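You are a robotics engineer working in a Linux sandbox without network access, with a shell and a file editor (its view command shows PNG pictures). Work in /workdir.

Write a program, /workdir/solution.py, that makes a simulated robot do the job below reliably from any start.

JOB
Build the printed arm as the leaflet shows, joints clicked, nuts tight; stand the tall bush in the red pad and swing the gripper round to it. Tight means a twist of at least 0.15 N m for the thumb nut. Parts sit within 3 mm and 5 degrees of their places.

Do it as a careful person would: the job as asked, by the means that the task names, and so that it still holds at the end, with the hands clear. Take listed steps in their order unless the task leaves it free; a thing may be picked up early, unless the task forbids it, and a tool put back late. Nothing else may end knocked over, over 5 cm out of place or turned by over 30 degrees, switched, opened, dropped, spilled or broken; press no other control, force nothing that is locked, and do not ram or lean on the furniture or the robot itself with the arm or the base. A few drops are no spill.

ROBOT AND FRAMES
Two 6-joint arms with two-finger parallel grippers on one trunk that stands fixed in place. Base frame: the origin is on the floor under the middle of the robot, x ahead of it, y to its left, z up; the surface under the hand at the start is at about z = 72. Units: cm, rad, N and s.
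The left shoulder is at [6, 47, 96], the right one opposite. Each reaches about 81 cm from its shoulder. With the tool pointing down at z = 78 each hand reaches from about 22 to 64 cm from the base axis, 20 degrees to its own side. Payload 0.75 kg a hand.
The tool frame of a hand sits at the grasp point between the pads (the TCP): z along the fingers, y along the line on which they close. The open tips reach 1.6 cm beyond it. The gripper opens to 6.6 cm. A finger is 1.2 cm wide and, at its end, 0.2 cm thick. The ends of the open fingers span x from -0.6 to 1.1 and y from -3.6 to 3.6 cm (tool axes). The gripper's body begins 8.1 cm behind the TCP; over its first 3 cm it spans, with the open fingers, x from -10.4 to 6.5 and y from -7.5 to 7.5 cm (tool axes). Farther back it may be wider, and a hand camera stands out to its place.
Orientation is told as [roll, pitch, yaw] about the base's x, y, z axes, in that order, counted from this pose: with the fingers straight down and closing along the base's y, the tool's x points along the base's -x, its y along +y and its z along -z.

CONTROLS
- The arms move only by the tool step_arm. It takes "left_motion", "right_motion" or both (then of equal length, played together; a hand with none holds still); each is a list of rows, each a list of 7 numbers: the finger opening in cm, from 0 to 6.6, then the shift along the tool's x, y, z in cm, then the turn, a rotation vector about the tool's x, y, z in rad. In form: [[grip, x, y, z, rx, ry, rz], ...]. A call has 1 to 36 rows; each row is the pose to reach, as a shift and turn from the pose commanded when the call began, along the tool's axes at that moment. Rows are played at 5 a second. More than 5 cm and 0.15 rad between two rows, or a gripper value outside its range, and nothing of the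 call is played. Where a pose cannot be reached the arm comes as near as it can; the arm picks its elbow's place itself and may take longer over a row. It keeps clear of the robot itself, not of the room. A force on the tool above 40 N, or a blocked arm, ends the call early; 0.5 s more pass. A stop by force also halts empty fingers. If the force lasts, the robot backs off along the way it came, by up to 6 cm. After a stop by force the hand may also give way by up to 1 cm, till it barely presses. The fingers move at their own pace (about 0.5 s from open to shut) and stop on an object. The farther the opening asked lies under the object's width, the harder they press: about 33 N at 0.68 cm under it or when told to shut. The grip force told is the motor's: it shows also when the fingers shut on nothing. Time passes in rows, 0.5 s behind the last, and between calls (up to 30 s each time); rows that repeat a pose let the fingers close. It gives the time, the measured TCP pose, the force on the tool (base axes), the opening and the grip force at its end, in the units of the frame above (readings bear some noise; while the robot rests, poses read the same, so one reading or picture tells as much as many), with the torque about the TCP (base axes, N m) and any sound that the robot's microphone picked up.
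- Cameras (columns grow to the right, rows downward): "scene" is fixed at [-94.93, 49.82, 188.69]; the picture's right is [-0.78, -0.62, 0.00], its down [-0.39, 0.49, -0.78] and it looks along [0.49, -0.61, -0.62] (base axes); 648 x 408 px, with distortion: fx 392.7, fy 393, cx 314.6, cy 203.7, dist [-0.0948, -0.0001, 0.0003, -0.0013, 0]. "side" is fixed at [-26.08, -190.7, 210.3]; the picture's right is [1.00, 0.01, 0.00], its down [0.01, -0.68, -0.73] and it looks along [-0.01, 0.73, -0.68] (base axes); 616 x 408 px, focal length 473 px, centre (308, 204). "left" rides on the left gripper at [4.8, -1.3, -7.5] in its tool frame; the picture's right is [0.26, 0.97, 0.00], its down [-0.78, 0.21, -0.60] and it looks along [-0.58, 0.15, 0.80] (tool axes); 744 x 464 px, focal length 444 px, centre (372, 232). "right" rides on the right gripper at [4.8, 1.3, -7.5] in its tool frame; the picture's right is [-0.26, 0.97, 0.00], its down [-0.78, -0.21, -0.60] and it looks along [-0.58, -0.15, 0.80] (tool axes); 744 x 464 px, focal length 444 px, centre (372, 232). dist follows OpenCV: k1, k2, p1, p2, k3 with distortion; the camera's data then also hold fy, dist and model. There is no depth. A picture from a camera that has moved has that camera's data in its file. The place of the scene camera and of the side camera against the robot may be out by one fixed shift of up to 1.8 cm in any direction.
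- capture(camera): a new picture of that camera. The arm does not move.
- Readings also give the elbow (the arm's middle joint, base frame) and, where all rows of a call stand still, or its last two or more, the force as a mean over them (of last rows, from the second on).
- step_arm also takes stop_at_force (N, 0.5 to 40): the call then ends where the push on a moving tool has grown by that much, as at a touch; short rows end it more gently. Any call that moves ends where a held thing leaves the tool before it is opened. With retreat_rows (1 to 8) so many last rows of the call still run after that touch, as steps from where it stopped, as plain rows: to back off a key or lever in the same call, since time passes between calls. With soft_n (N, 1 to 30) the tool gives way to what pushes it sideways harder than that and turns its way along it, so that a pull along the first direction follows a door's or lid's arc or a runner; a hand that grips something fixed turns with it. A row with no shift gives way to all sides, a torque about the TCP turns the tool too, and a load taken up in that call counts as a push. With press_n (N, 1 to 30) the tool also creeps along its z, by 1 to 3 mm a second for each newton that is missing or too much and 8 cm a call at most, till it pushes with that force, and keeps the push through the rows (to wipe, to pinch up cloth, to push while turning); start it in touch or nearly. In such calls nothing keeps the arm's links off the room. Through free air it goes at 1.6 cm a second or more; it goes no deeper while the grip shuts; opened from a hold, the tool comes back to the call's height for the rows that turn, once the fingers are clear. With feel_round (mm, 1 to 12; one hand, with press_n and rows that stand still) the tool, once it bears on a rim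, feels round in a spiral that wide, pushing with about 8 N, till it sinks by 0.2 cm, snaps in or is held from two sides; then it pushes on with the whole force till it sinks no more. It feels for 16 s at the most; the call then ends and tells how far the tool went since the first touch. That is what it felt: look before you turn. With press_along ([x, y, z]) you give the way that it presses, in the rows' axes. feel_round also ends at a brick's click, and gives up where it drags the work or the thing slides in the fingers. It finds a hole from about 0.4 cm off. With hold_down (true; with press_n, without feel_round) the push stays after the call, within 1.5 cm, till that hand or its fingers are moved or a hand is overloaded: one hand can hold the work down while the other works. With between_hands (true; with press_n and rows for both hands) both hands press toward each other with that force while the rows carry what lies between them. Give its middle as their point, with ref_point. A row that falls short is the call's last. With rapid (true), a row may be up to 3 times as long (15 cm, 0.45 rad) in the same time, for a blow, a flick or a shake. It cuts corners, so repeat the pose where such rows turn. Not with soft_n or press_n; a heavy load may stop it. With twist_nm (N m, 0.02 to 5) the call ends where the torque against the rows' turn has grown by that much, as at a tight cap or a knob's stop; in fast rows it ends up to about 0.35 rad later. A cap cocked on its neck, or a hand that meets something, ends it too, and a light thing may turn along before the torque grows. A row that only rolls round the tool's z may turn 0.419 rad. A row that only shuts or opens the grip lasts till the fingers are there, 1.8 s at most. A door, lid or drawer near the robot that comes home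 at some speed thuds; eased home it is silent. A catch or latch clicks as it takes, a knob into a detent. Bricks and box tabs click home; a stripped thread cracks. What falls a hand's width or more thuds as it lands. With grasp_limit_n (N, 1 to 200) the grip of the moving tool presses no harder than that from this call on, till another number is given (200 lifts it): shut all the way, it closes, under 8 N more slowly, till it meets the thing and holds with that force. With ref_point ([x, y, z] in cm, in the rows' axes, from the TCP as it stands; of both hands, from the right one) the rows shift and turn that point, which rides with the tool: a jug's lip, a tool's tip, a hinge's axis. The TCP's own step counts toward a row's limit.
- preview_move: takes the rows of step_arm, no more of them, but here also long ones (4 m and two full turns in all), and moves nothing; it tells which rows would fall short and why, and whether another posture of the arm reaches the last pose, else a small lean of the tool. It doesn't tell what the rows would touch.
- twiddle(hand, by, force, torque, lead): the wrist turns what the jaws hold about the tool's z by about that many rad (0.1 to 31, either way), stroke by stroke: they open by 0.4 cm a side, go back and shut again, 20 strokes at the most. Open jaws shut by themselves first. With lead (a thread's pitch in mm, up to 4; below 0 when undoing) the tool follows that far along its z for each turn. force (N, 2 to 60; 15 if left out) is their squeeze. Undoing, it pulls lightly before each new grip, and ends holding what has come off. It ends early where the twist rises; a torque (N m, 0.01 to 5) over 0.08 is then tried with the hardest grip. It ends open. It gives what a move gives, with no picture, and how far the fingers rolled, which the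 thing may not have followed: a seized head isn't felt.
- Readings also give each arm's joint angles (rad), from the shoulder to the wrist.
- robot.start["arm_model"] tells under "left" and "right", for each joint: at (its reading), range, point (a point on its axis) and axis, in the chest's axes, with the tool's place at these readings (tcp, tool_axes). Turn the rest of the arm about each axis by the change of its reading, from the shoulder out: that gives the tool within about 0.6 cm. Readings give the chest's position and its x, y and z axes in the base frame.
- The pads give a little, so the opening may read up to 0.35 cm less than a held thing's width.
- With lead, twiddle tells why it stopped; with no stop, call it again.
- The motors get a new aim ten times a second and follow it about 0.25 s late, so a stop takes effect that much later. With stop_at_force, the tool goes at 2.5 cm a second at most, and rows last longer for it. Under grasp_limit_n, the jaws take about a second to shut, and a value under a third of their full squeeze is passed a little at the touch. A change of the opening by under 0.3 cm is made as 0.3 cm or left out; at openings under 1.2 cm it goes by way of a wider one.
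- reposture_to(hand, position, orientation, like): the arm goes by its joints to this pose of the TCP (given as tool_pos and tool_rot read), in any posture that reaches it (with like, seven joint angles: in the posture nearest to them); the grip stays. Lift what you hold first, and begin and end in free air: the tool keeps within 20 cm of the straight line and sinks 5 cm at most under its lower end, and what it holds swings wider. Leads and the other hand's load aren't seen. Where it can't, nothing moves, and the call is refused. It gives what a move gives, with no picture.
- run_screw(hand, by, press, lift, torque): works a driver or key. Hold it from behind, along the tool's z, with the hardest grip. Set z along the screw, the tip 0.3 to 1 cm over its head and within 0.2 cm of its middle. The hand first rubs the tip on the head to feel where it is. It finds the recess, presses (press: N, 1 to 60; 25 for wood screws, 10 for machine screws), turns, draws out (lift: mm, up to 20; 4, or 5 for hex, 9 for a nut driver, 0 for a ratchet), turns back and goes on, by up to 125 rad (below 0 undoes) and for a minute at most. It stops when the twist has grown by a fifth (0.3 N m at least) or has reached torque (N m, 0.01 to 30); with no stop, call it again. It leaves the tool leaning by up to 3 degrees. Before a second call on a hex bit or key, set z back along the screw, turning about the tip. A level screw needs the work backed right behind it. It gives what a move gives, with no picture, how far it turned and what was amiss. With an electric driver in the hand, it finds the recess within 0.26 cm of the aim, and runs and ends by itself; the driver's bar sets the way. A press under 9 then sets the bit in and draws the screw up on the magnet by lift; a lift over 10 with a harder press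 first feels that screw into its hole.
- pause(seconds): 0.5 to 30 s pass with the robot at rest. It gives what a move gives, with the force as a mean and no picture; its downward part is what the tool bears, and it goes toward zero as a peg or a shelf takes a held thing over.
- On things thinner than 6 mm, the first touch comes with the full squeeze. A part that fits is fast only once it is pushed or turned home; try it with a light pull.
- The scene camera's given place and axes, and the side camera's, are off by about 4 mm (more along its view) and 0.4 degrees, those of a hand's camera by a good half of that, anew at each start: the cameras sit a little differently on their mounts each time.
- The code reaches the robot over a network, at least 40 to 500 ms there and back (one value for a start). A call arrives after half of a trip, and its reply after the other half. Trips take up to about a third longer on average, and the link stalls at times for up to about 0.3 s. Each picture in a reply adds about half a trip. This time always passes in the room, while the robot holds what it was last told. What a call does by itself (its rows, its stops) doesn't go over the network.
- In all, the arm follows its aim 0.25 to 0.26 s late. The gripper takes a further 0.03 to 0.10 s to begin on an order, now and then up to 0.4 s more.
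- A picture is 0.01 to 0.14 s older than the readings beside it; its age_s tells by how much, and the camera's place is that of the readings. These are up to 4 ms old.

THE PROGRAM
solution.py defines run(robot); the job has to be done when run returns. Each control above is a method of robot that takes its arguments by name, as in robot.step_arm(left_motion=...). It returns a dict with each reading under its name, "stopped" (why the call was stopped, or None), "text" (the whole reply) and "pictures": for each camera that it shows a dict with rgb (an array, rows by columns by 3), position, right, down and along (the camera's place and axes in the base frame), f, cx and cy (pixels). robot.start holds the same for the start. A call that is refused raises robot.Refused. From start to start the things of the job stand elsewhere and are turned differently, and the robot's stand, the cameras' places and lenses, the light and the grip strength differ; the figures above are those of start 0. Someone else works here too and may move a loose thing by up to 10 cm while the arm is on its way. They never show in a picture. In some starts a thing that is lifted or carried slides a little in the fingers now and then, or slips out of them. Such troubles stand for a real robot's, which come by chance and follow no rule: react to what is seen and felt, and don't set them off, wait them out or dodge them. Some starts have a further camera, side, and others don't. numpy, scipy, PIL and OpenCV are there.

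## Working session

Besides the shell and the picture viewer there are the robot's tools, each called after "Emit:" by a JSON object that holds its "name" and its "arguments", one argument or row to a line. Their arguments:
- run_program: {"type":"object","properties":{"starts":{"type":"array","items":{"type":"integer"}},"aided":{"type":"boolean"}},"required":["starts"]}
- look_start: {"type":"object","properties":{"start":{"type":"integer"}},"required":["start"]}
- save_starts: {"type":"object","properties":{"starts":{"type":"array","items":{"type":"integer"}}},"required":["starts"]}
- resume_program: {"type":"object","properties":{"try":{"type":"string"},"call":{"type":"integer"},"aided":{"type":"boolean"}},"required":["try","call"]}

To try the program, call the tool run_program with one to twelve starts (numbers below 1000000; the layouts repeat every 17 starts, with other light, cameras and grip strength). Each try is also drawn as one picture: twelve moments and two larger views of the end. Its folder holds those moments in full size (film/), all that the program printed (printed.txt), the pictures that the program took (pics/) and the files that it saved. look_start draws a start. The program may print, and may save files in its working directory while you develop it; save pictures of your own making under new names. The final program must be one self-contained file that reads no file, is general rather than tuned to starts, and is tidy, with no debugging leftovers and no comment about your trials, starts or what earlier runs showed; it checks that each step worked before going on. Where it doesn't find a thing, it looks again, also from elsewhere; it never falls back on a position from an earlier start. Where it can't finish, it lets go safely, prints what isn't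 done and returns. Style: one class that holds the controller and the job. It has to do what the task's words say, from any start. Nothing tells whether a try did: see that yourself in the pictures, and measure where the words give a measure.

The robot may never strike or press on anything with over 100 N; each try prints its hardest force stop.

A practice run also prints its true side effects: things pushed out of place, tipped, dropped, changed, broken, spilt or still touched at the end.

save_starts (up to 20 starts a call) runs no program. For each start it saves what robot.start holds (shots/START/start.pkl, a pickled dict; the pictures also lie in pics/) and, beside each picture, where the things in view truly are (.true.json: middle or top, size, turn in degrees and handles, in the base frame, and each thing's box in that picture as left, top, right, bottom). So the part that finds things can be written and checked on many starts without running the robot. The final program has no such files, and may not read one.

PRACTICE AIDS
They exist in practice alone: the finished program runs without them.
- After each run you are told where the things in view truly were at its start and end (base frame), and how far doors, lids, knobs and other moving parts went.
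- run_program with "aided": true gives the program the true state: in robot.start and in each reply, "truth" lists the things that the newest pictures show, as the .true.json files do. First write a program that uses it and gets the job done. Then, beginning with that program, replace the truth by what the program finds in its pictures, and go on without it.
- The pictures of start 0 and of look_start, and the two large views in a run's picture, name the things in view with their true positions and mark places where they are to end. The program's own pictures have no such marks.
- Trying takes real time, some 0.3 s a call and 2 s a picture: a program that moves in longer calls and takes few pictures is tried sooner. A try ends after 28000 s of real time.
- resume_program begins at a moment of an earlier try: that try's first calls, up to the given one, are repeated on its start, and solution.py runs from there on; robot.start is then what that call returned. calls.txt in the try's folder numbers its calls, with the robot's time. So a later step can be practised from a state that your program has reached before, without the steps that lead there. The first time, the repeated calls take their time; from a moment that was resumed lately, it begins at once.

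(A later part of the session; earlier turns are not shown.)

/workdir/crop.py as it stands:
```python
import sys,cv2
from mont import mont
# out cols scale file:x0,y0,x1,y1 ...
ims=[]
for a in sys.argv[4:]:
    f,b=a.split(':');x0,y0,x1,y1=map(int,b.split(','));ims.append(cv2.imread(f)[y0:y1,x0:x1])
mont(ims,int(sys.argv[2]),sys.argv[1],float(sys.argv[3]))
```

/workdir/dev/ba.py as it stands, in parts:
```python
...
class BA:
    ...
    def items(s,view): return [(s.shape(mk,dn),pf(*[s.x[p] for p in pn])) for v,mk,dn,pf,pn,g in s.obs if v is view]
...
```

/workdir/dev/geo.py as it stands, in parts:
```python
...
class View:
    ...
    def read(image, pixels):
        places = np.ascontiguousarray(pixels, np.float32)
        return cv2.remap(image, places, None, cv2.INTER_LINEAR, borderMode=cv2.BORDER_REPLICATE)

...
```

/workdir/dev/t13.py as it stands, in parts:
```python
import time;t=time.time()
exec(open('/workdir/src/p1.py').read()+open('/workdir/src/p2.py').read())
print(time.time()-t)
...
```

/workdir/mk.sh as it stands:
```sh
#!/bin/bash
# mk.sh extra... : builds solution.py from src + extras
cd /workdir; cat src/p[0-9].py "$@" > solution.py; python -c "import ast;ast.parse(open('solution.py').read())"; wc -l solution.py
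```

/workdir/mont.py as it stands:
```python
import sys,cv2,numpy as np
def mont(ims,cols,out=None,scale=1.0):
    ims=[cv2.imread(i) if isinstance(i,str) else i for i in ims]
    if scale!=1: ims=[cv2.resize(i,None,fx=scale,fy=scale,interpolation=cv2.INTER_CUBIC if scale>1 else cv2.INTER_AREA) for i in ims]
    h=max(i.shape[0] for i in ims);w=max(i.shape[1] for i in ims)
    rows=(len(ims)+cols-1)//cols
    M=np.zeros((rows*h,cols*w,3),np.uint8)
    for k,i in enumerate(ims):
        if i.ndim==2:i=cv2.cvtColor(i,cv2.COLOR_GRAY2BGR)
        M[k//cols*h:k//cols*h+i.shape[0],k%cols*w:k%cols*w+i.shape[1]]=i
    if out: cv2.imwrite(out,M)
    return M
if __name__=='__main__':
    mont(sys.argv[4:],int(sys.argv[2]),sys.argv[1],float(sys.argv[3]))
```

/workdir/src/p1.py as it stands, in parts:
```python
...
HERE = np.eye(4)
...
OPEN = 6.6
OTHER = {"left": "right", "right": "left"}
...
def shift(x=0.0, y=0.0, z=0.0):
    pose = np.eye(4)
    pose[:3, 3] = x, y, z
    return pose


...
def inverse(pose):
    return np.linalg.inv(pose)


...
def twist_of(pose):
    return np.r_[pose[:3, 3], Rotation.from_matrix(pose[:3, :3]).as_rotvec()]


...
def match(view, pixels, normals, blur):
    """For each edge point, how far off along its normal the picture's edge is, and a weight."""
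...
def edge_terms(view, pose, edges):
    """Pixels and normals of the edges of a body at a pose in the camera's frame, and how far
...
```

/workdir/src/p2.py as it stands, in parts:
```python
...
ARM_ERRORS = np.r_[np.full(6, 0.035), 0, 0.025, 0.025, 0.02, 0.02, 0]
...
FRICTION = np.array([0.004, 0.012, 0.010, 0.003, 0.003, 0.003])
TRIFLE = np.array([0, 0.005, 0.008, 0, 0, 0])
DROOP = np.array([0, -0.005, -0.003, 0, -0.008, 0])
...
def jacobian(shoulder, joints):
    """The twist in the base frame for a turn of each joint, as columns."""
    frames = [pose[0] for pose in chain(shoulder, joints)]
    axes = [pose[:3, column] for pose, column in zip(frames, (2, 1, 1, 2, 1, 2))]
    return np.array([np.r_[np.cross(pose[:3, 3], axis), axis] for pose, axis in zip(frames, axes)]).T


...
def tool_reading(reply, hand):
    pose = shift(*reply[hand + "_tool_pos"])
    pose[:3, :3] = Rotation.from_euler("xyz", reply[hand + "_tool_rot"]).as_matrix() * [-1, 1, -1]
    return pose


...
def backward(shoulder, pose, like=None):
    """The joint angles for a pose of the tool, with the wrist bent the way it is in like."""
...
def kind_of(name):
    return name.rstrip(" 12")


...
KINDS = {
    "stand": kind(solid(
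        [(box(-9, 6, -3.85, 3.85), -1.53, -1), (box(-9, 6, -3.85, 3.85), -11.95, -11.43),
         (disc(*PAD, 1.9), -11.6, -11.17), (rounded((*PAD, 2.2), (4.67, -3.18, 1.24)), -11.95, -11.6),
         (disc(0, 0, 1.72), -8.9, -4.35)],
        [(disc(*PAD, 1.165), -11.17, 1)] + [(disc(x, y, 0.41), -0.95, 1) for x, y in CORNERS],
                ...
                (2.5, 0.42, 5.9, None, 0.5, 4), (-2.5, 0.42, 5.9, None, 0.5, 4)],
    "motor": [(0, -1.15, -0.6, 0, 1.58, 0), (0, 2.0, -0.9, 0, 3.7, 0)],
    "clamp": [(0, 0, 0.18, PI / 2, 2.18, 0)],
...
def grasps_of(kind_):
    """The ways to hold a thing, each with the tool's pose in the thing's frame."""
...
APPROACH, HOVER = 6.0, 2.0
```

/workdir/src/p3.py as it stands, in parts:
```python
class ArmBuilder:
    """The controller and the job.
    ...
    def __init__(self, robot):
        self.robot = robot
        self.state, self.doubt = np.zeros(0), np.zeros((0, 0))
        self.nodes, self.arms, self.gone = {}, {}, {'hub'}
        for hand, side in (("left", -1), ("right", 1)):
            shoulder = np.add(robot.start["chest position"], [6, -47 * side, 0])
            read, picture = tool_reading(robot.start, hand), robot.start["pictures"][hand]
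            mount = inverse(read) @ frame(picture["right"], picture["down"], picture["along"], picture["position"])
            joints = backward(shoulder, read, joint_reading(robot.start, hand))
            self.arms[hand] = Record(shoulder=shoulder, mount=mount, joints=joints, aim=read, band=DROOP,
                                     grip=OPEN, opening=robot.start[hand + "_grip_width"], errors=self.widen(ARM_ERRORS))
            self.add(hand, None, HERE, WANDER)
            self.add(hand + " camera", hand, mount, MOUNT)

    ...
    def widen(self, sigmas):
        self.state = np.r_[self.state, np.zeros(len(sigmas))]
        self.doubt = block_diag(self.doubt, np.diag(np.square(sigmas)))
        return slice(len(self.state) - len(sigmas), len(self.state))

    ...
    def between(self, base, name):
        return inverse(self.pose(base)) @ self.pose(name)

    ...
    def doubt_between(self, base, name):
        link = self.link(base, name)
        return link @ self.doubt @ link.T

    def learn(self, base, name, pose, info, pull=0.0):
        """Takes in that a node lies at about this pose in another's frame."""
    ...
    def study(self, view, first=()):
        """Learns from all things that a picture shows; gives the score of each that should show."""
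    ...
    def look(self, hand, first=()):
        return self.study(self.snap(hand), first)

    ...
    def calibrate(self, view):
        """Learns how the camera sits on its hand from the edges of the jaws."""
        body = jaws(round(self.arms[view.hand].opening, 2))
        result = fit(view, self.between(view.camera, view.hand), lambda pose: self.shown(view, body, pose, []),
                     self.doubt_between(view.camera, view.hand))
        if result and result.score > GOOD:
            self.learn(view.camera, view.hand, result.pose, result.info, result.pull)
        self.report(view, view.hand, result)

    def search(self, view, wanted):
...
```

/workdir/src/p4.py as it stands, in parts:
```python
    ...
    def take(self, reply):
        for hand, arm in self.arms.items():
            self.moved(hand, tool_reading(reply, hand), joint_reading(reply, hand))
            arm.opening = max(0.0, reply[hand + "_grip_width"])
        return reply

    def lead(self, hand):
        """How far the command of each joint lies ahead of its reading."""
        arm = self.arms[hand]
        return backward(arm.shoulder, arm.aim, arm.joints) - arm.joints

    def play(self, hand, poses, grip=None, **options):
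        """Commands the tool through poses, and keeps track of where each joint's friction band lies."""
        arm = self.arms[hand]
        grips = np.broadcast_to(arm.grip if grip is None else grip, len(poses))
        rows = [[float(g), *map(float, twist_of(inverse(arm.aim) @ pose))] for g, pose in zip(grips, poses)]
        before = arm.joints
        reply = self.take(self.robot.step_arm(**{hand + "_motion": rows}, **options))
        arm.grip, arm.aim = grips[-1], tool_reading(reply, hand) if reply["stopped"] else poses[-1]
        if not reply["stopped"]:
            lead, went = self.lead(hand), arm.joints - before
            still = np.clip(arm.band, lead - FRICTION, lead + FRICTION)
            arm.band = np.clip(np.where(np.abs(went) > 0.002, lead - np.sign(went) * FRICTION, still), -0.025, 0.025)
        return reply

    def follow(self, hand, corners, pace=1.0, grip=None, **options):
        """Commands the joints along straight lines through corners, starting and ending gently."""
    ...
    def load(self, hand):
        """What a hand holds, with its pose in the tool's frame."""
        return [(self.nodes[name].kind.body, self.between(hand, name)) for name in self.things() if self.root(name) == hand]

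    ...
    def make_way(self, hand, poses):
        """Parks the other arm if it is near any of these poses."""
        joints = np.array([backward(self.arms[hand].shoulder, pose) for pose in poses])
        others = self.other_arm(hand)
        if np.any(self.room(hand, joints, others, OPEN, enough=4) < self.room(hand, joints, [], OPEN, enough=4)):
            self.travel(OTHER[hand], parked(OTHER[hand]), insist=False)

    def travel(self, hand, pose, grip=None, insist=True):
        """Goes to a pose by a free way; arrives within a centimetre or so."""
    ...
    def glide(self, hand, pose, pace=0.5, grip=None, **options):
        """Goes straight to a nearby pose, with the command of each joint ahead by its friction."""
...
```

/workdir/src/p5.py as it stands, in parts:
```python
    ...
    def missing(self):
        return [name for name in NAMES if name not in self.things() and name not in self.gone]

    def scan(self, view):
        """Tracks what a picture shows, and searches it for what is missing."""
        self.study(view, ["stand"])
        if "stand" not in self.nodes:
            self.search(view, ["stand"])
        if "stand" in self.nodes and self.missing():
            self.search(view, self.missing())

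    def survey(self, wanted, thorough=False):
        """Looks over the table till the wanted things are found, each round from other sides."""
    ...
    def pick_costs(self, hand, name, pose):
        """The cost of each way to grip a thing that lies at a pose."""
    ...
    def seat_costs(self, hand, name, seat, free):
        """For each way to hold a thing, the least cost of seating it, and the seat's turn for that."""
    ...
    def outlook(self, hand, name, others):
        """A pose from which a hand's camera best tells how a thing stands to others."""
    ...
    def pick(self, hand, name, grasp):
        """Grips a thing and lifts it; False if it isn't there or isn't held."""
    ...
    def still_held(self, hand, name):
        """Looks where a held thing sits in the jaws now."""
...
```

```bash
cd /workdir; python - <<'E'
import re
p=open('src/p2.py').read()
p=p.replace("TRIFLE = np.array(","STIFFNESS = np.array([7300, 26500, 23000, 3000, 4500, 1000])\nTRIFLE = np.array(")
p=p.replace('"motor": [(0, -1.15, -0.6, 0, 1.58, 0), (0, 2.0, -0.9, 0, 3.7, 0)],','"motor": [(0, -1.35, -0.6, 0, 1.58, 0), (0, 2.0, -0.9, 0, 3.7, 0)],')
open('src/p2.py','w').write(p)
p=open('src/p3.py').read()
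p=p.replace("grip=OPEN, opening=robot.start[hand + \"_grip_width\"], errors=self.widen(ARM_ERRORS))","grip=OPEN, opening=robot.start[hand + \"_grip_width\"], errors=self.widen(ARM_ERRORS),\n                                     view=view_of(picture), calibrated=False)")
open('src/p3.py','w').write(p)
p=open('src/p4.py').read()
p=p.replace('''    def play(self, hand, poses, grip=None, **options):''','''    def anchor(self, hand):
        """Makes the commanded pose a known one."""
        reply = self.robot.pause(seconds=0.5)
        self.arms[hand].aim = tool_reading(reply, hand)
        self.take(self.robot.reposture_to(hand=hand, position=reply[hand + "_tool_pos"], orientation=reply[hand + "_tool_rot"],
                                          like=reply[hand + "_joint angles"]))

    def play(self, hand, poses, grip=None, touching=False, **options):''')
p=p.replace('''        if not reply["stopped"]:
            lead, went''','''        if not reply["stopped"] and not touching:
            lead, went''')
p+='''
    def bear(self, hand, pose, force, point, pace=0.15, **options):
        """Aims for a pose while the tool, which touches something at a point, pushes on it with a force."""
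        arm, joints = self.arms[hand], self.joints(hand)
        torques = jacobian(arm.shoulder, joints).T @ np.r_[force, np.cross(point, force)]
        goal = arm.joints + backward(arm.shoulder, pose, joints) - joints
        return self.follow(hand, [goal + arm.band + torques / STIFFNESS], pace, touching=True, **options)
'''
open('src/p4.py','w').write(p)
p=open('src/p5.py').read()
p=p.replace('''        self.study(view, ["stand"])
        if "stand" not in''','''        if not self.arms[view.hand].calibrated:
            self.calibrate(view)
        self.study(view, ["stand"])
        if "stand" not in''')
open('src/p5.py','w').write(p)
p=open('src/p3.py').read()
p=p.replace('''            self.learn(view.camera, view.hand, result.pose, result.info, result.pull)
''','''            self.learn(view.camera, view.hand, result.pose, result.info, result.pull)
            self.arms[view.hand].calibrated = True
''')
open('src/p3.py','w').write(p)
E
cat > src/p6.py <<'E'

    # -------------------------------------------------------------- putting things in place

    def miss(self, name, parent, seat):
        """The twist from a seat to a thing."""
        return twist_of(inverse(seat) @ self.between(parent, name))

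    def tool_for(self, hand, name, parent, seat, height):
        """The tool's pose that brings a held thing to a height above its seat."""
        return self.pose(parent) @ seat @ shift(z=height) @ self.between(name, hand)

    def watch(self, hands, name, parent):
        for hand in hands:
            self.look(hand, [parent, name])

    def post(self, hand, name, parent):
        """Brings a hand's camera to where it best sees a thing and what it goes on; False if there is no such place."""
        pose = self.outlook(hand, name, [parent])
        if pose is not None:
            self.travel(hand, pose, OPEN, insist=False)
        return pose is not None
E
cat > dev/harness.py <<'E'

# ---------------------------------------------------------------- dev harness
import pickle, time, os, json, traceback
np.set_printoptions(linewidth=200, suppress=True, precision=2)
class Proxy:
    def __init__(s, robot): s.r=robot; s.n=0; s.t=0; s.start=robot.start; s.Refused=robot.Refused; s.b=None; s.truth=None
    def __getattr__(s, name):
        f=getattr(s.r,name)
        def call(**k):
            s.n+=1; r=f(**k); s.t=r.get('t',s.t)
            if r.get('truth'): s.truth=r['truth']
            extra=[l for l in r['text'].split('\n') if l and not l.startswith(('left_','right_','t:','chest','left joints','right joints','stops so far'))]
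            if extra and name!='capture': s.b.log('   !',name,' | '.join(extra)[:300],[k for k in r if not k.startswith(('left','right')) and k not in('t','text','pictures','stopped','truth','chest position','chest axes')])
            return r
        return call
def overlay(view,results,S=1):
    im=cv2.resize(np.clip(view.rgb,0,255).astype(np.uint8)[:,:,::-1].copy(),None,fx=S,fy=S,interpolation=cv2.INTER_CUBIC)
    for name,r in results:
        if r is None: continue
        px,n,_=edge_terms(view,r.pose,r.edges); o,w=match(view,px,n,1.0)
        for p,ww in zip(px,w): cv2.circle(im,tuple(np.round(((p+.5)*S-.5)*16).astype(int)),14,(255,0,255) if ww>.25 else (0,255,255),-1,cv2.LINE_AA,4)
        cv2.putText(im,'%s %.2f'%(name,r.score),tuple((np.clip(px.mean(0),[0,12],[650,460])*S).astype(int)),0,0.5,(0,0,255),1,cv2.LINE_AA)
    return im
_view_of=view_of
def view_of(p):
    v=_view_of(p); v.rgb=np.asarray(p['rgb']); v.res=[]; return v
class Dev(ArmBuilder):
    def log(s,*a):
        with open('log.txt','a') as f: print('%d %.0f'%(s.robot.n,s.robot.t),*a,file=f)
    def report(s,view,name,r):
        if r is not None and (not name.endswith('?') or r.taken): view.res.append((name,r))
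    def snap(s,hand):
        s.flush(); v=super().snap(hand); v.n=s.robot.n; s.last=v; return v
    def flush(s):
        v=getattr(s,'last',None); s.last=None
        if v is not None and v.res:
            os.makedirs('ov',exist_ok=True); cv2.imwrite('ov/%04d.jpg'%v.n,overlay(v,v.res,2),[1,88])
            with open('fits.txt','a') as f: print(v.n,v.hand,'; '.join('%s %.2f n%d sc%.1f su%.1f'%(n,r.score,len(r.edges),r.scatter,r.surprise) for n,r in v.res),file=f)
    def save(s,tag=''):
        s.flush(); d={k:v for k,v in s.__dict__.items() if k not in('robot','last')}
        d['nodes']={n:Record(**{**v.__dict__,'kind':bool(v.kind)}) for n,v in s.nodes.items()}
        d['arms']={n:Record(**{**a.__dict__,'view':Record(centre=a.view.centre,focus=a.view.focus,size=a.view.size)}) for n,a in s.arms.items()}
        os.makedirs('ck',exist_ok=True); pickle.dump(d,open('ck/%d.pkl'%s.robot.n,'wb')); s.log('CHECKPOINT',tag)
def dev_builder(robot):
    P=Proxy(robot); cfg=open('/workdir/dev/resume.txt').read().split()
    if cfg and robot.start.get('t',1)>0:
        b=Dev.__new__(Dev); b.__dict__.update(pickle.load(open('/workdir/runs/%s/ck/%s.pkl'%tuple(cfg[:2]),'rb'))); b.robot=P; P.n=int(cfg[1])
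        for n,v in b.nodes.items(): v.kind=KINDS[kind_of(n)] if v.kind else None
        b.resumed=True
    else: b=Dev(P); b.resumed=False
    P.b=b
    return b
E
: > dev/resume.txt
cat > dev/e12.py <<'E'
def run(robot):
    b=dev_builder(robot)
    try:
        if not b.resumed:
            for h in b.arms: b.anchor(h)
            b.survey(b.missing(),True); b.save('survey')
        name,parent,seat,free='foot','hub',HERE,2.35
        best=[]
        for h in b.arms:
            pc=b.pick_costs(h,name,b.pose(name)); sc,tw=b.seat_costs(h,name,b.pose(parent)@seat,free); i=np.argmin(pc+sc); best.append(((pc+sc)[i],h,i))
        c,h,i=min(best); g=grasps_of(name)[i]; b.log(c,h,g.tilt,g.roll)
        ok=b.pick(h,name,g); b.log('picked',ok,b.arms[h].opening,twist_of(g.pose@b.between(h,name)))
        b.make_way(h,[b.tool_for(h,name,parent,seat,free+HOVER)])
        b.travel(h,b.tool_for(h,name,parent,seat,free+HOVER)); b.log('hover',b.miss(name,parent,seat))
        b.still_held(h,name); b.log('own',b.miss(name,parent,seat),np.sqrt(np.diag(b.doubt_between(parent,name)))*10)
        b.post(OTHER[h],name,parent); b.look(OTHER[h],[parent,name]); b.log('other',b.miss(name,parent,seat),np.sqrt(np.diag(b.doubt_between(parent,name)))*10)
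        b.save('hover')
    except Exception: b.log(traceback.format_exc())
    b.flush()
E
./mk.sh dev/harness.py dev/e12.py
```

```text
1444 solution.py
```

Emit:
{"name": "run_program", "arguments": {
  "starts": [0]
}}

```text
start 0: the program ran to its end; ended at 196 s after 95 calls; force stops 0; side effects: arm foot is still touched; picture: runs/013_start0/film.png
truly, at the start (base frame, cm): arm foot middle [55.3, 15.9, 73.2], turned -66.0 degrees; gear motor middle [43.8, 7.7, 73.9], turned -120.0 degrees; motor clamp middle [31.3, -3.5, 72.5], turned -93.0 degrees; tall bush middle [29.1, -19.5, 73.8], turned -100.0 degrees; arm column middle [63.6, 7.4, 76.6], turned -106.0 degrees; shoulder bracket middle [67.9, 16.5, 75.6], turned -92.0 degrees; upper arm middle [55.1, -27.5, 73.6], turned -90.0 degrees; forearm middle [48.8, -25.5, 73.2], turned -12.0 degrees; elbow cap middle [32.5, -13.1, 72.7], turned -96.0 degrees; gripper body middle [38.9, -21.4, 73.2], turned -101.0 degrees; gripper finger middle [37.1, -28.5, 72.6], turned -93.0 degrees; gripper finger middle [37.1, -32.9, 72.6], turned -78.0 degrees; thumb nut middle [40.7, 29.3, 72.7], turned 143.0 degrees; thumb nut middle [35.4, 8.6, 72.7], turned -177.0 degrees; thumb nut middle [41.4, 22.0, 72.7], turned -163.0 degrees; thumb nut middle [35.8, 20.8, 72.7], turned -177.0 degrees
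truly, at the end (base frame, cm): arm foot middle [52.3, 0.5, 88.3], turned -75.0 degrees; gear motor middle [43.8, 7.7, 73.9], turned -120.0 degrees; motor clamp middle [31.3, -3.5, 72.5], turned -93.0 degrees; tall bush middle [29.1, -19.5, 73.8], turned -100.0 degrees; arm column middle [63.6, 7.4, 76.6], turned -106.0 degrees; shoulder bracket middle [67.9, 16.5, 75.6], turned -92.0 degrees; upper arm middle [55.1, -27.5, 73.6], turned -90.0 degrees; forearm middle [48.8, -25.5, 73.2], turned -12.0 degrees; elbow cap middle [32.5, -13.1, 72.7], turned -96.0 degrees; gripper body middle [38.9, -21.4, 73.2], turned -101.0 degrees; gripper finger middle [37.1, -28.5, 72.6], turned -93.0 degrees; gripper finger middle [37.1, -32.9, 72.6], turned -78.0 degrees; thumb nut middle [40.7, 29.3, 72.7], turned 143.0 degrees; thumb nut middle [35.4, 8.6, 72.7], turned -177.0 degrees; thumb nut middle [41.4, 22.0, 72.7], turned -163.0 degrees; thumb nut middle [35.8, 20.8, 72.7], turned -177.0 degrees
```

```bash
cd /workdir; cat runs/013_start0/log.txt; tail -9 runs/013_start0/fits.txt; ls runs/013_start0/ov; tail -2 runs/013_start0/calls.txt
```

```text
82 172 CHECKPOINT survey
82 172 3.0137681800461373 left 0.8377580409572782 0
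91 186 picked True 4.45 [ 0.05 -0.    0.07 -0.01  0.    0.  ]
92 191 hover [-0.12 -0.18  3.11 -0.01  0.02  0.  ]
93 191 own [-0.16 -0.22  3.03 -0.01  0.01  0.01] [1.76 1.4  1.68 0.08 0.07 0.07]
95 195 other [-0.   -0.23  3.05 -0.01  0.01  0.01] [0.3  0.76 0.53 0.06 0.04 0.06]
95 195 CHECKPOINT hover
75 left motor 0.33 n130 sc6.0 su1.1; foot 0.58 n81 sc1.4 su0.4; black nut 1 0.58 n90 sc0.8 su0.7; brass nut 1 0.37 n25 sc0.7 su1.0; black nut 2 0.58 n90 sc0.3 su0.4; brass nut 2 0.56 n92 sc0.4 su0.7
77 left stand 0.41 n23 sc5.6 su0.5; foot 0.60 n160 sc4.2 su0.9; black nut 2 0.55 n15 sc1.1 su0.5; brass nut 2 0.62 n84 sc0.7 su0.9
79 left stand 0.52 n101 sc4.7 su1.0; hub 0.32 n97 sc1.0 su1.5; motor 0.58 n89 sc0.6 su0.8; foot 0.61 n378 sc0.5 su0.5; bracket 0.38 n352 sc0.5 su0.4; black nut 1 0.51 n68 sc0.6 su0.8; black nut 2 0.53 n92 sc0.3 su0.3; brass nut 2 0.50 n90 sc0.4 su0.9
81 left stand 0.52 n121 sc4.8 su0.6; hub 0.35 n70 sc0.9 su1.2; foot 0.64 n378 sc0.8 su0.8; bracket 0.44 n359 sc0.5 su0.8; column? 0.57 n236 sc3.7 su0.4
84 left foot 0.67 n292 sc10.7 su2.1; stand 0.48 n118 sc1.3 su1.4; bracket 0.33 n77 sc1.0 su1.0; motor 0.11 n31 sc1.0 su1.2; column 0.40 n256 sc0.7 su0.5; hub 0.43 n42 sc0.8 su0.8
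86 left foot 0.60 n250 sc6.3 su0.9; stand 0.50 n82 sc1.3 su1.2; bracket 0.31 n26 sc1.1 su0.7; column 0.44 n252 sc0.7 su0.4
91 left foot 0.49 n231 sc11.1 su2.5; stand 0.50 n67 sc4.3 su1.1; bracket 0.40 n55 sc1.7 su1.1; motor 0.50 n26 sc1.2 su1.2; column 0.45 n164 sc0.6 su0.7
93 left foot 0.46 n232 sc3.4 su0.4; forearm 0.67 n160 sc5.9 su0.6
95 right foot 0.69 n248 sc7.2 su0.4; hub 0.34 n267 sc2.9 su0.9; stand 0.56 n145 sc0.9 su0.6; motor 0.64 n15 sc0.6 su1.1; black nut 2 0.70 n60 sc1.0 su0.3
0006.jpg
0008.jpg
0010.jpg
0012.jpg
0014.jpg
0016.jpg
0019.jpg
0021.jpg
0023.jpg
0025.jpg
0027.jpg
0029.jpg
0032.jpg
0034.jpg
0036.jpg
0038.jpg
0040.jpg
0042.jpg
0045.jpg
0047.jpg
0049.jpg
0051.jpg
0053.jpg
0055.jpg
0058.jpg
0060.jpg
0062.jpg
0064.jpg
0066.jpg
0068.jpg
0071.jpg
0073.jpg
0075.jpg
0077.jpg
0079.jpg
0081.jpg
0084.jpg
0086.jpg
0091.jpg
0093.jpg
0095.jpg
94 194.8 s step_arm
95 195.3 s capture
```

```bash
cd /workdir; python mont.py v/a.png 2 0.5 runs/013_start0/ov/00{84,91,93,95}.jpg; grep -n "?" runs/013_start0/fits.txt | sed 's/;[^?]*;/;/g' | awk '{print $1,$2}' | tr '\n' ' '
```

```text
1:6 right 2:8 right 3:10 right 7:19 left 8:21 left 9:23 left 14:34 right 22:51 left 36:81 left 
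```

View /workdir/v/a.png

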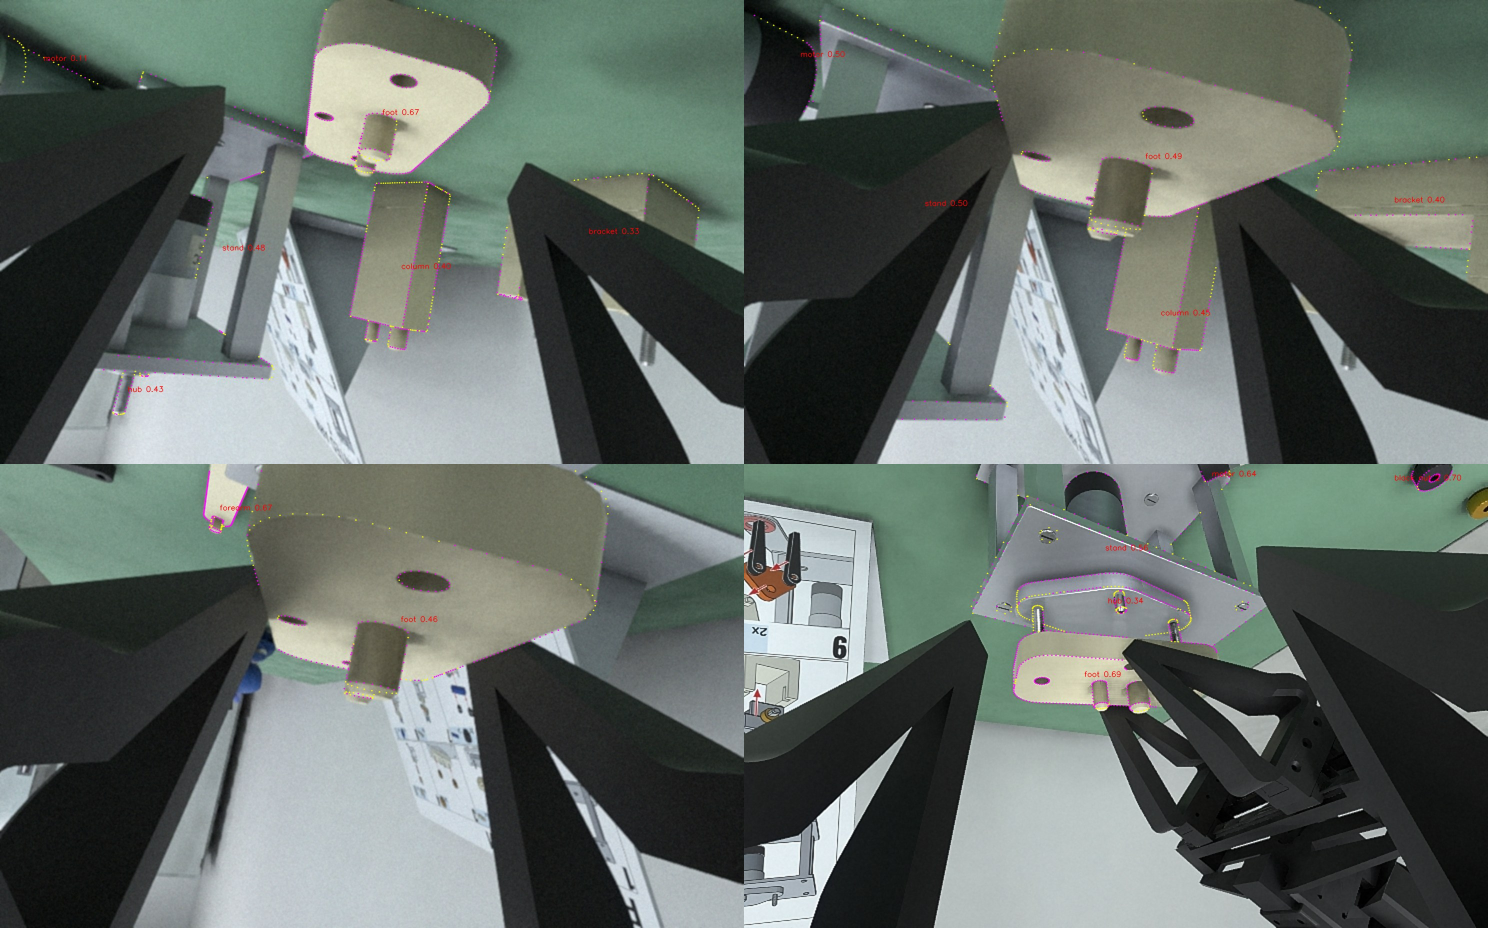

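```bash
cd /workdir; python - <<'E'
for l in open('runs/013_start0/fits.txt'):
    a=l.split(' ',2); q=[x.strip() for x in a[2].split(';') if '?' in x]
    if q: print(a[0],a[1],[x[:x.index('?')+6] for x in q])
E
python crop.py v/a.png 2 1.3 runs/013_start0/ov/0095.jpg:480,160,1000,480 runs/013_start0/ov/0029.jpg:400,0,1000,400 runs/013_start0/ov/0027.jpg:400,0,1000,400 runs/013_start0/ov/0081.jpg:400,0,1000,400
```

```text
6 right ['stand? 0.61', 'black nut? 0.67']
8 right ['leaflet? 0.87', 'clamp? 0.81', 'bush? 0.76', 'cap? 0.66']
10 right ['finger? 0.77', 'forearm? 0.73', 'upper arm? 0.73', 'body? 0.73', 'finger? 0.70']
19 left ['black nut? 0.54']
21 left ['brass nut? 0.56', 'foot? 0.56']
23 left ['brass nut? 0.59', 'bracket? 0.50']
34 right ['motor? 0.49']
51 left ['brass nut? 0.56']
81 left ['column? 0.57']
```

View /workdir/v/a.png

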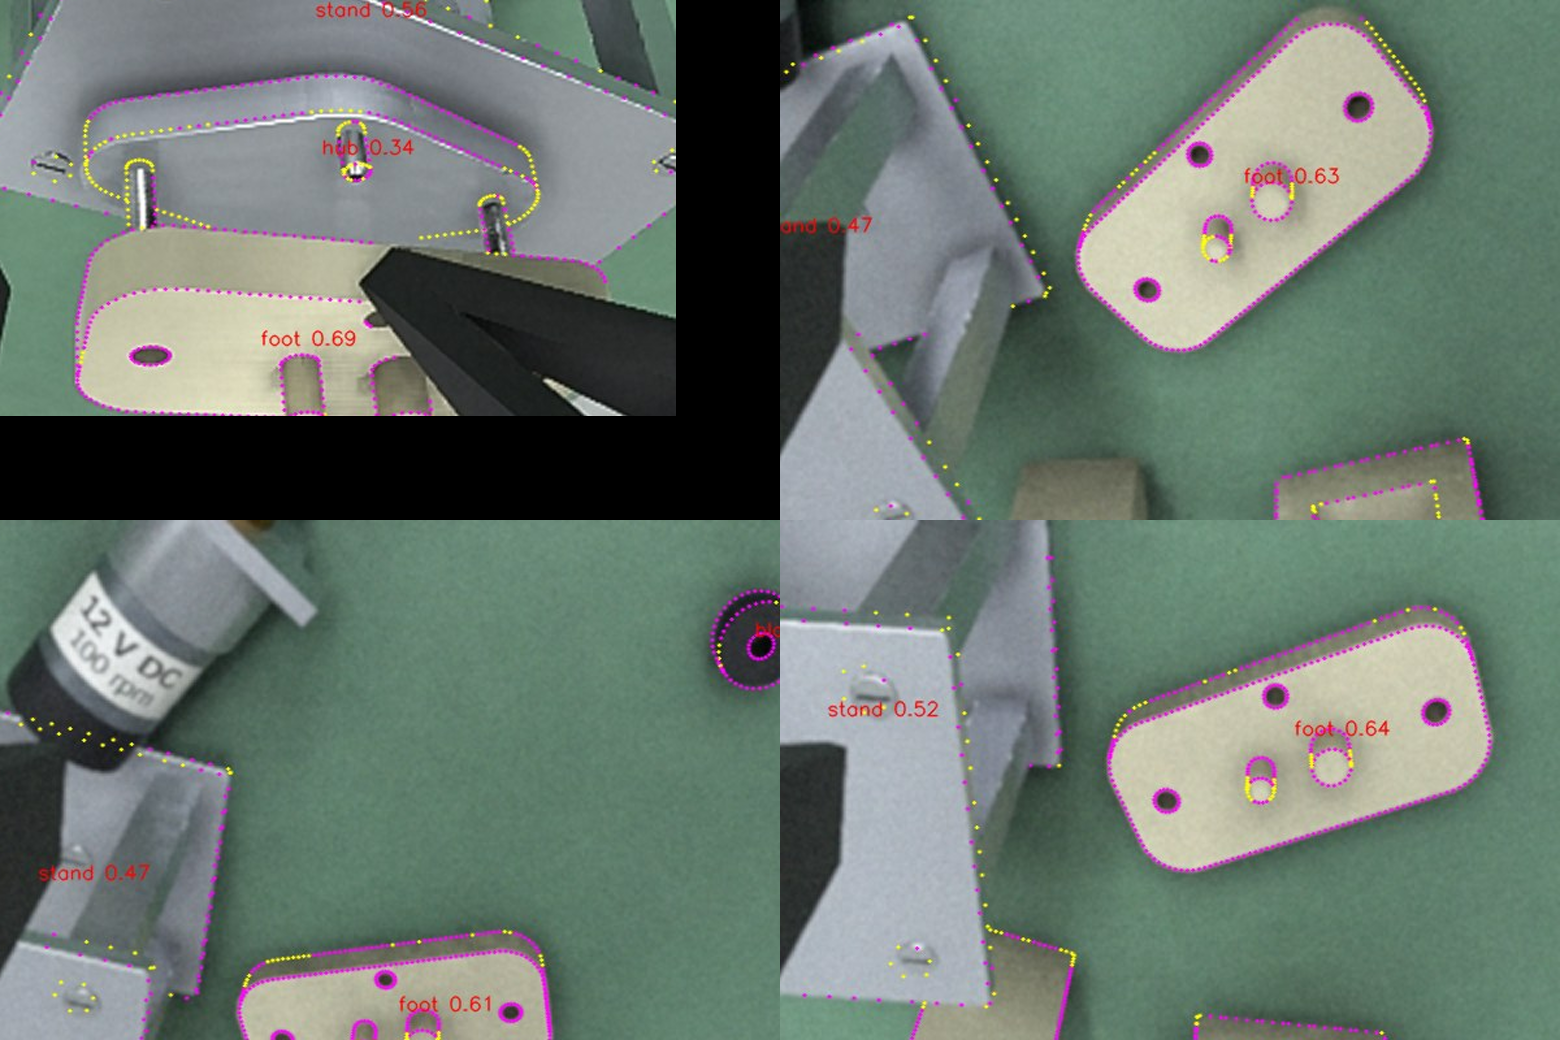

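```bash
cd /workdir; cat >> dev/harness.py <<'E'
def _play(s,hand,poses,grip=None,touching=False,**o):
    before=s.arms[hand].joints; r=ArmBuilder.play(s,hand,poses,grip,touching,**o)
    with open('leads.txt','a') as f: print(json.dumps([s.robot.n,hand,bool(touching),len(s.load(hand)),len(poses),list(s.arms[hand].joints),list(s.arms[hand].joints-before),list(s.lead(hand)),list(s.arms[hand].band)]),file=f)
    return r
Dev.play=_play
E
echo 013_start0 95 > dev/resume.txt
cat > dev/e12.py <<'E'
def run(robot):
    b=dev_builder(robot)
    try:
        name,parent,seat,free='foot','hub',HERE,2.35; h='left'; arm=b.arms[h]
        def st(tag,r=None): b.log(tag,b.miss(name,parent,seat)*[10,10,10,57,57,57],'lead',b.lead(h)*1000,'band',arm.band*1000,r[h+'_force'] if r else '')
        for k in range(3): st('glide',b.glide(h,b.tool_for(h,name,parent,seat,free+0.5)))
        b.watch([h,OTHER[h]],name,parent); st('look')
        for k in range(3): st('glide',b.glide(h,b.tool_for(h,name,parent,seat,free+0.2)))
        for k in range(16):
            z=b.miss(name,parent,seat)[2]
            st('down',b.glide(h,b.tool_for(h,name,parent,seat,z-0.2),0.3))
            if k in(2,6): b.watch([h,OTHER[h]],name,parent); st('look')
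        b.watch([h,OTHER[h]],name,parent); st('look')
        b.save('down')
        for F in (5,10,20,28):
            r=b.bear(h,b.pose(h),-F*Z,b.pose(name)[:3,3]); st('bear %d'%F,r)
        b.watch([h,OTHER[h]],name,parent); st('look')
        st('relax',b.bear(h,b.pose(h),0*Z,b.pose(name)[:3,3]))
        b.save('pressed')
    except Exception: b.log(traceback.format_exc())
    b.flush()
E
./mk.sh dev/harness.py dev/e12.py
```

```text
1451 solution.py
```

Emit:
{"name": "resume_program", "arguments": {
  "try": "013_start0",
  "call": 95
}}

```text
start 0: the program ran to its end; ended at 250 s after 37 calls; force stops 1, the hardest at 40 N; side effects: arm foot is still touched; picture: runs/014_start0/film.png
truly, at the start (base frame, cm): arm foot middle [55.3, 15.9, 73.2], turned -66.0 degrees; gear motor middle [43.8, 7.7, 73.9], turned -120.0 degrees; motor clamp middle [31.3, -3.5, 72.5], turned -93.0 degrees; tall bush middle [29.1, -19.5, 73.8], turned -100.0 degrees; arm column middle [63.6, 7.4, 76.6], turned -106.0 degrees; shoulder bracket middle [67.9, 16.5, 75.6], turned -92.0 degrees; upper arm middle [55.1, -27.5, 73.6], turned -90.0 degrees; forearm middle [48.8, -25.5, 73.2], turned -12.0 degrees; elbow cap middle [32.5, -13.1, 72.7], turned -96.0 degrees; gripper body middle [38.9, -21.4, 73.2], turned -101.0 degrees; gripper finger middle [37.1, -28.5, 72.6], turned -93.0 degrees; gripper finger middle [37.1, -32.9, 72.6], turned -78.0 degrees; thumb nut middle [40.7, 29.3, 72.7], turned 143.0 degrees; thumb nut middle [35.4, 8.6, 72.7], turned -177.0 degrees; thumb nut middle [41.4, 22.0, 72.7], turned -163.0 degrees; thumb nut middle [35.8, 20.8, 72.7], turned -177.0 degrees
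truly, at the end (base frame, cm): arm foot middle [52.4, 0.6, 85.5], turned -75.0 degrees; gear motor middle [43.8, 7.7, 73.9], turned -120.0 degrees; motor clamp middle [31.3, -3.5, 72.5], turned -93.0 degrees; tall bush middle [29.1, -19.5, 73.8], turned -100.0 degrees; arm column middle [63.6, 7.4, 76.6], turned -106.0 degrees; shoulder bracket middle [67.9, 16.5, 75.6], turned -92.0 degrees; upper arm middle [55.1, -27.5, 73.6], turned -90.0 degrees; forearm middle [48.8, -25.5, 73.2], turned -12.0 degrees; elbow cap middle [32.5, -13.1, 72.7], turned -96.0 degrees; gripper body middle [38.9, -21.4, 73.2], turned -101.0 degrees; gripper finger middle [37.1, -28.5, 72.6], turned -93.0 degrees; gripper finger middle [37.1, -32.9, 72.6], turned -78.0 degrees; thumb nut middle [40.7, 29.3, 72.7], turned 143.0 degrees; thumb nut middle [35.4, 8.6, 72.7], turned -177.0 degrees; thumb nut middle [41.4, 22.0, 72.7], turned -163.0 degrees; thumb nut middle [35.8, 20.8, 72.7], turned -177.0 degrees
```

```bash
cd /workdir; ls -d runs/014*; cat runs/014*/log.txt; head -3 runs/014*/calls.txt
```

```text
runs/014_start0
96 197 glide [-1.18  2.51 28.94  0.89  1.57  1.19] lead [ -3.33 -11.23 -11.46  -6.94  -2.97   5.03] band [ 0.67  0.77 -9.67 -9.94  0.03  8.03] [-12.9, 9.8, 1.5]
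97 198 glide [-0.84 -0.39 28.5   0.73  1.87  0.81] lead [ -2.89 -10.68 -11.21  -9.45   1.58   7.78] band [  1.11   0.77  -9.67 -12.45  -1.42  10.78] [-12.3, 9.3, 0.9]
98 200 glide [-0.47 -0.41 16.3  -0.7   0.92 -0.15] lead [  5.37  -8.7   -7.03 -15.12   4.52  13.43] band [  1.37 -20.7    2.97 -12.12   1.52  10.43] [-7.7, 4.1, 2.0]
100 200 look [-0.44 -0.65 16.05 -1.09  0.71  0.06] lead [  3.39  -5.25 -16.76  -2.95   7.02   5.17] band [  1.37 -20.7    2.97 -12.12   1.52  10.43] 
101 203 glide [ 0.52 -0.83 15.56 -0.23  0.23  0.01] lead [ -0.86 -49.37  11.45  -2.98   7.75  -0.12] band [  3.14 -25.     1.45   0.02  10.75  -3.12] [25.5, -22.1, -11.3]
102 205    ! step_arm stopped in row 3 (left hand): the force on the tool passed its limit at 40 N (the readings are from after the stop); the commanded pose is now the measured one ['stops so far', 'stopped in row 3 (left hand)']
102 205 glide [ 0.91 -0.28 16.61  0.01 -0.07  0.08] lead [0. 0. 0. 0. 0. 0.] band [  3.14 -25.     1.45   0.02  10.75  -3.12] [-4.7, 1.9, -0.5]
103 207 glide [-1.27 -0.14 33.88 -0.4  -0.07 -0.3 ] lead [  3.01 -25.31  -2.    -6.07  -8.99   8.94] band [ -0.99 -13.31   8.    -9.07 -11.99  11.94] [1.1, -2.6, -7.8]
104 208 down [ 2.75  0.54 36.6   1.17 -0.28  0.12] lead [ -2.64 -21.38  -2.06   9.18  -4.58 -13.06] band [  1.36  -9.38   7.94   6.18  -1.58 -10.06] [10.5, -6.3, -5.2]
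105 210 down [-3.41  0.49 32.08 -0.39  0.52  0.74] lead [  2.67 -18.72   9.9   -7.42  -0.13   4.61] band [ -1.33  -6.72  -0.1  -10.42  -3.13   7.61] [13.1, -9.6, -3.9]
106 212 down [ 2.46 -1.07 33.63  0.35 -0.34 -0.09] lead [ -0.83   8.62  -7.17 -14.07  -2.32  11.55] band [  3.17  -3.38   2.83 -11.07   0.68   8.55] [-12.0, 9.2, 2.7]
108 212 look [ 1.51 -1.22 33.2   0.32 -0.42 -0.07] lead [ -2.85  12.02 -15.37  -6.9   -0.04   3.29] band [  3.17  -3.38   2.83 -11.07   0.68   8.55] 
109 215 down [ 0.23  2.17 33.28  0.02 -0.26  0.25] lead [ 4.61  8.51 -2.09 -6.86  3.45  7.86] band [ 0.61 -3.49  7.91 -9.86  0.45 10.86] [-4.7, 2.0, 1.3]
110 217 down [-0.47 -1.73 29.62 -0.26  0.63 -0.4 ] lead [-3.94  4.99  0.22 -3.6  -7.09  3.13] band [  0.06  -7.01  10.22  -6.6  -10.09   6.13] [-9.4, 8.0, 1.7]
111 219 down [-2.14 -1.07 24.57 -0.16  0.57  0.24] lead [  5.32   7.6    9.89 -18.71  -9.3   18.47] band [  1.32  -4.4   -0.11 -15.71  -6.3   15.47] [0.0, -1.2, 4.1]
112 220 down [-1.08 -0.11 22.83  0.12 -0.12  0.22] lead [  4.78  11.48   3.99 -18.81  -8.27  18.2 ] band [  1.32  -0.52  -6.01 -15.81  -5.27  15.2 ] [-3.6, 2.3, 5.3]
114 220 look [-2.37 -0.46 22.61  0.14 -0.22  0.34] lead [  3.89  15.54  -5.62 -12.32  -3.31  11.67] band [  1.32  -0.52  -6.01 -15.81  -5.27  15.2 ] 
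115 224 down [ 2.59  1.39 23.88  0.28 -0.69 -0.11] lead [-3.01  9.21 -6.78 -1.79 -1.4   1.66] band [ 0.99 -2.79  3.22 -4.79 -4.4   4.66] [-13.3, 9.8, 1.2]
116 225 down [ 0.97  0.35 22.09 -0.31 -0.12 -0.04] lead [ 5.74  8.36 -6.89  4.44  4.57  0.44] band [ 1.74 -2.79  3.11  1.44  1.57  3.44] [-4.5, 2.9, 2.3]
117 227 down [ 0.59 -0.85 19.74 -0.18 -0.01 -0.19] lead [ 7.18  8.12 11.53  8.35  0.84  3.6 ] band [ 3.18 -2.79  1.53 11.35  3.84  0.6 ] [2.8, -4.1, 2.1]
118 228 down [ 0.62 -0.69 19.65 -0.03 -0.03 -0.14] lead [ 8.19 11.03 14.64  4.92 -3.43  8.04] band [ 4.19 -0.97  4.64  7.92 -0.43  5.04] [5.7, -6.1, 4.1]
119 229 down [ 0.82 -0.48 17.94  0.37 -0.01 -0.11] lead [10.84 11.85 14.01  2.55  1.1   5.68] band [ 6.84 -0.15  4.01  5.55  4.1   2.68] [5.9, -7.0, 3.5]
120 230 down [ 0.72 -0.64 17.43  0.08 -0.14 -0.18] lead [11.8  13.36 15.04  4.21  5.62  3.05] band [7.8  1.36 5.04 7.21 2.62 0.05] [3.7, -6.4, 3.1]
121 232 down [ 0.85 -0.47 16.53  0.23 -0.16  0.05] lead [14.09 16.01 12.34  6.15  5.32 -5.47] band [10.09  4.01  2.34  7.21  8.32 -2.47] [5.9, -6.5, 4.7]
122 233 down [ 0.82 -0.46 15.4  -0.4  -0.31 -0.12] lead [12.58 13.1  18.61 11.82  2.33 -1.04] band [ 8.58  1.1  25.   14.82 -0.67 -4.04] [-3.6, -1.7, 4.5]
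123 234 down [ 0.83 -0.45 12.67  0.63  0.47  0.04] lead [ 8.85 13.51 15.65 13.74  6.67 -9.64] band [12.85  1.51  5.65 10.74  9.67 -6.64] [7.9, -10.1, 4.3]
125 234 look [-0.47 -0.88 12.07  0.62  0.47  0.13] lead [  7.8   17.52   5.95  19.37  10.21 -17.26] band [12.85  1.51  5.65 10.74  9.67 -6.64] 
125 234 CHECKPOINT down
126 238 bear 5 [ 0.57 -0.69 11.82  0.7   0.56  0.06] lead [10.58  9.9  23.64 20.34  9.13 -6.8 ] band [12.85  1.51  5.65 10.74  9.67 -6.64] [10.0, -11.9, 1.7]
127 240 bear 10 [ 0.45 -0.59 10.7   0.96  1.03  0.15] lead [11.94 25.17 27.16 24.05 18.99  1.8 ] band [12.85  1.51  5.65 10.74  9.67 -6.64] [4.7, -9.8, 5.9]
128 242 bear 20 [-0.52 -0.26  5.07  1.79  2.01 -0.23] lead [12.75 43.56 45.19 43.31 33.24 -5.17] band [12.85  1.51  5.65 10.74  9.67 -6.64] [13.1, -18.2, 10.4]
129 244 bear 28 [-1.67 -0.13  3.23  1.95  2.88  0.08] lead [12.74 70.44 57.64 59.53 41.47 17.89] band [12.85  1.51  5.65 10.74  9.67 -6.64] [15.3, -18.7, 19.9]
131 244 look [-2.74 -0.82  2.28  2.06  2.55 -0.06] lead [11.05 74.93 47.12 68.68 45.16  7.17] band [12.85  1.51  5.65 10.74  9.67 -6.64] 
132 250 relax [-0.78 -0.76  1.98  2.17  2.41 -0.01] lead [11.14 -2.88 17.45  4.67  3.74 -2.41] band [12.85  1.51  5.65 10.74  9.67 -6.64] [16.0, -14.6, -1.6]
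132 250 CHECKPOINT pressed
1 1.3 s pause
2 2.4 s reposture_to
3 3.8 s pause
```

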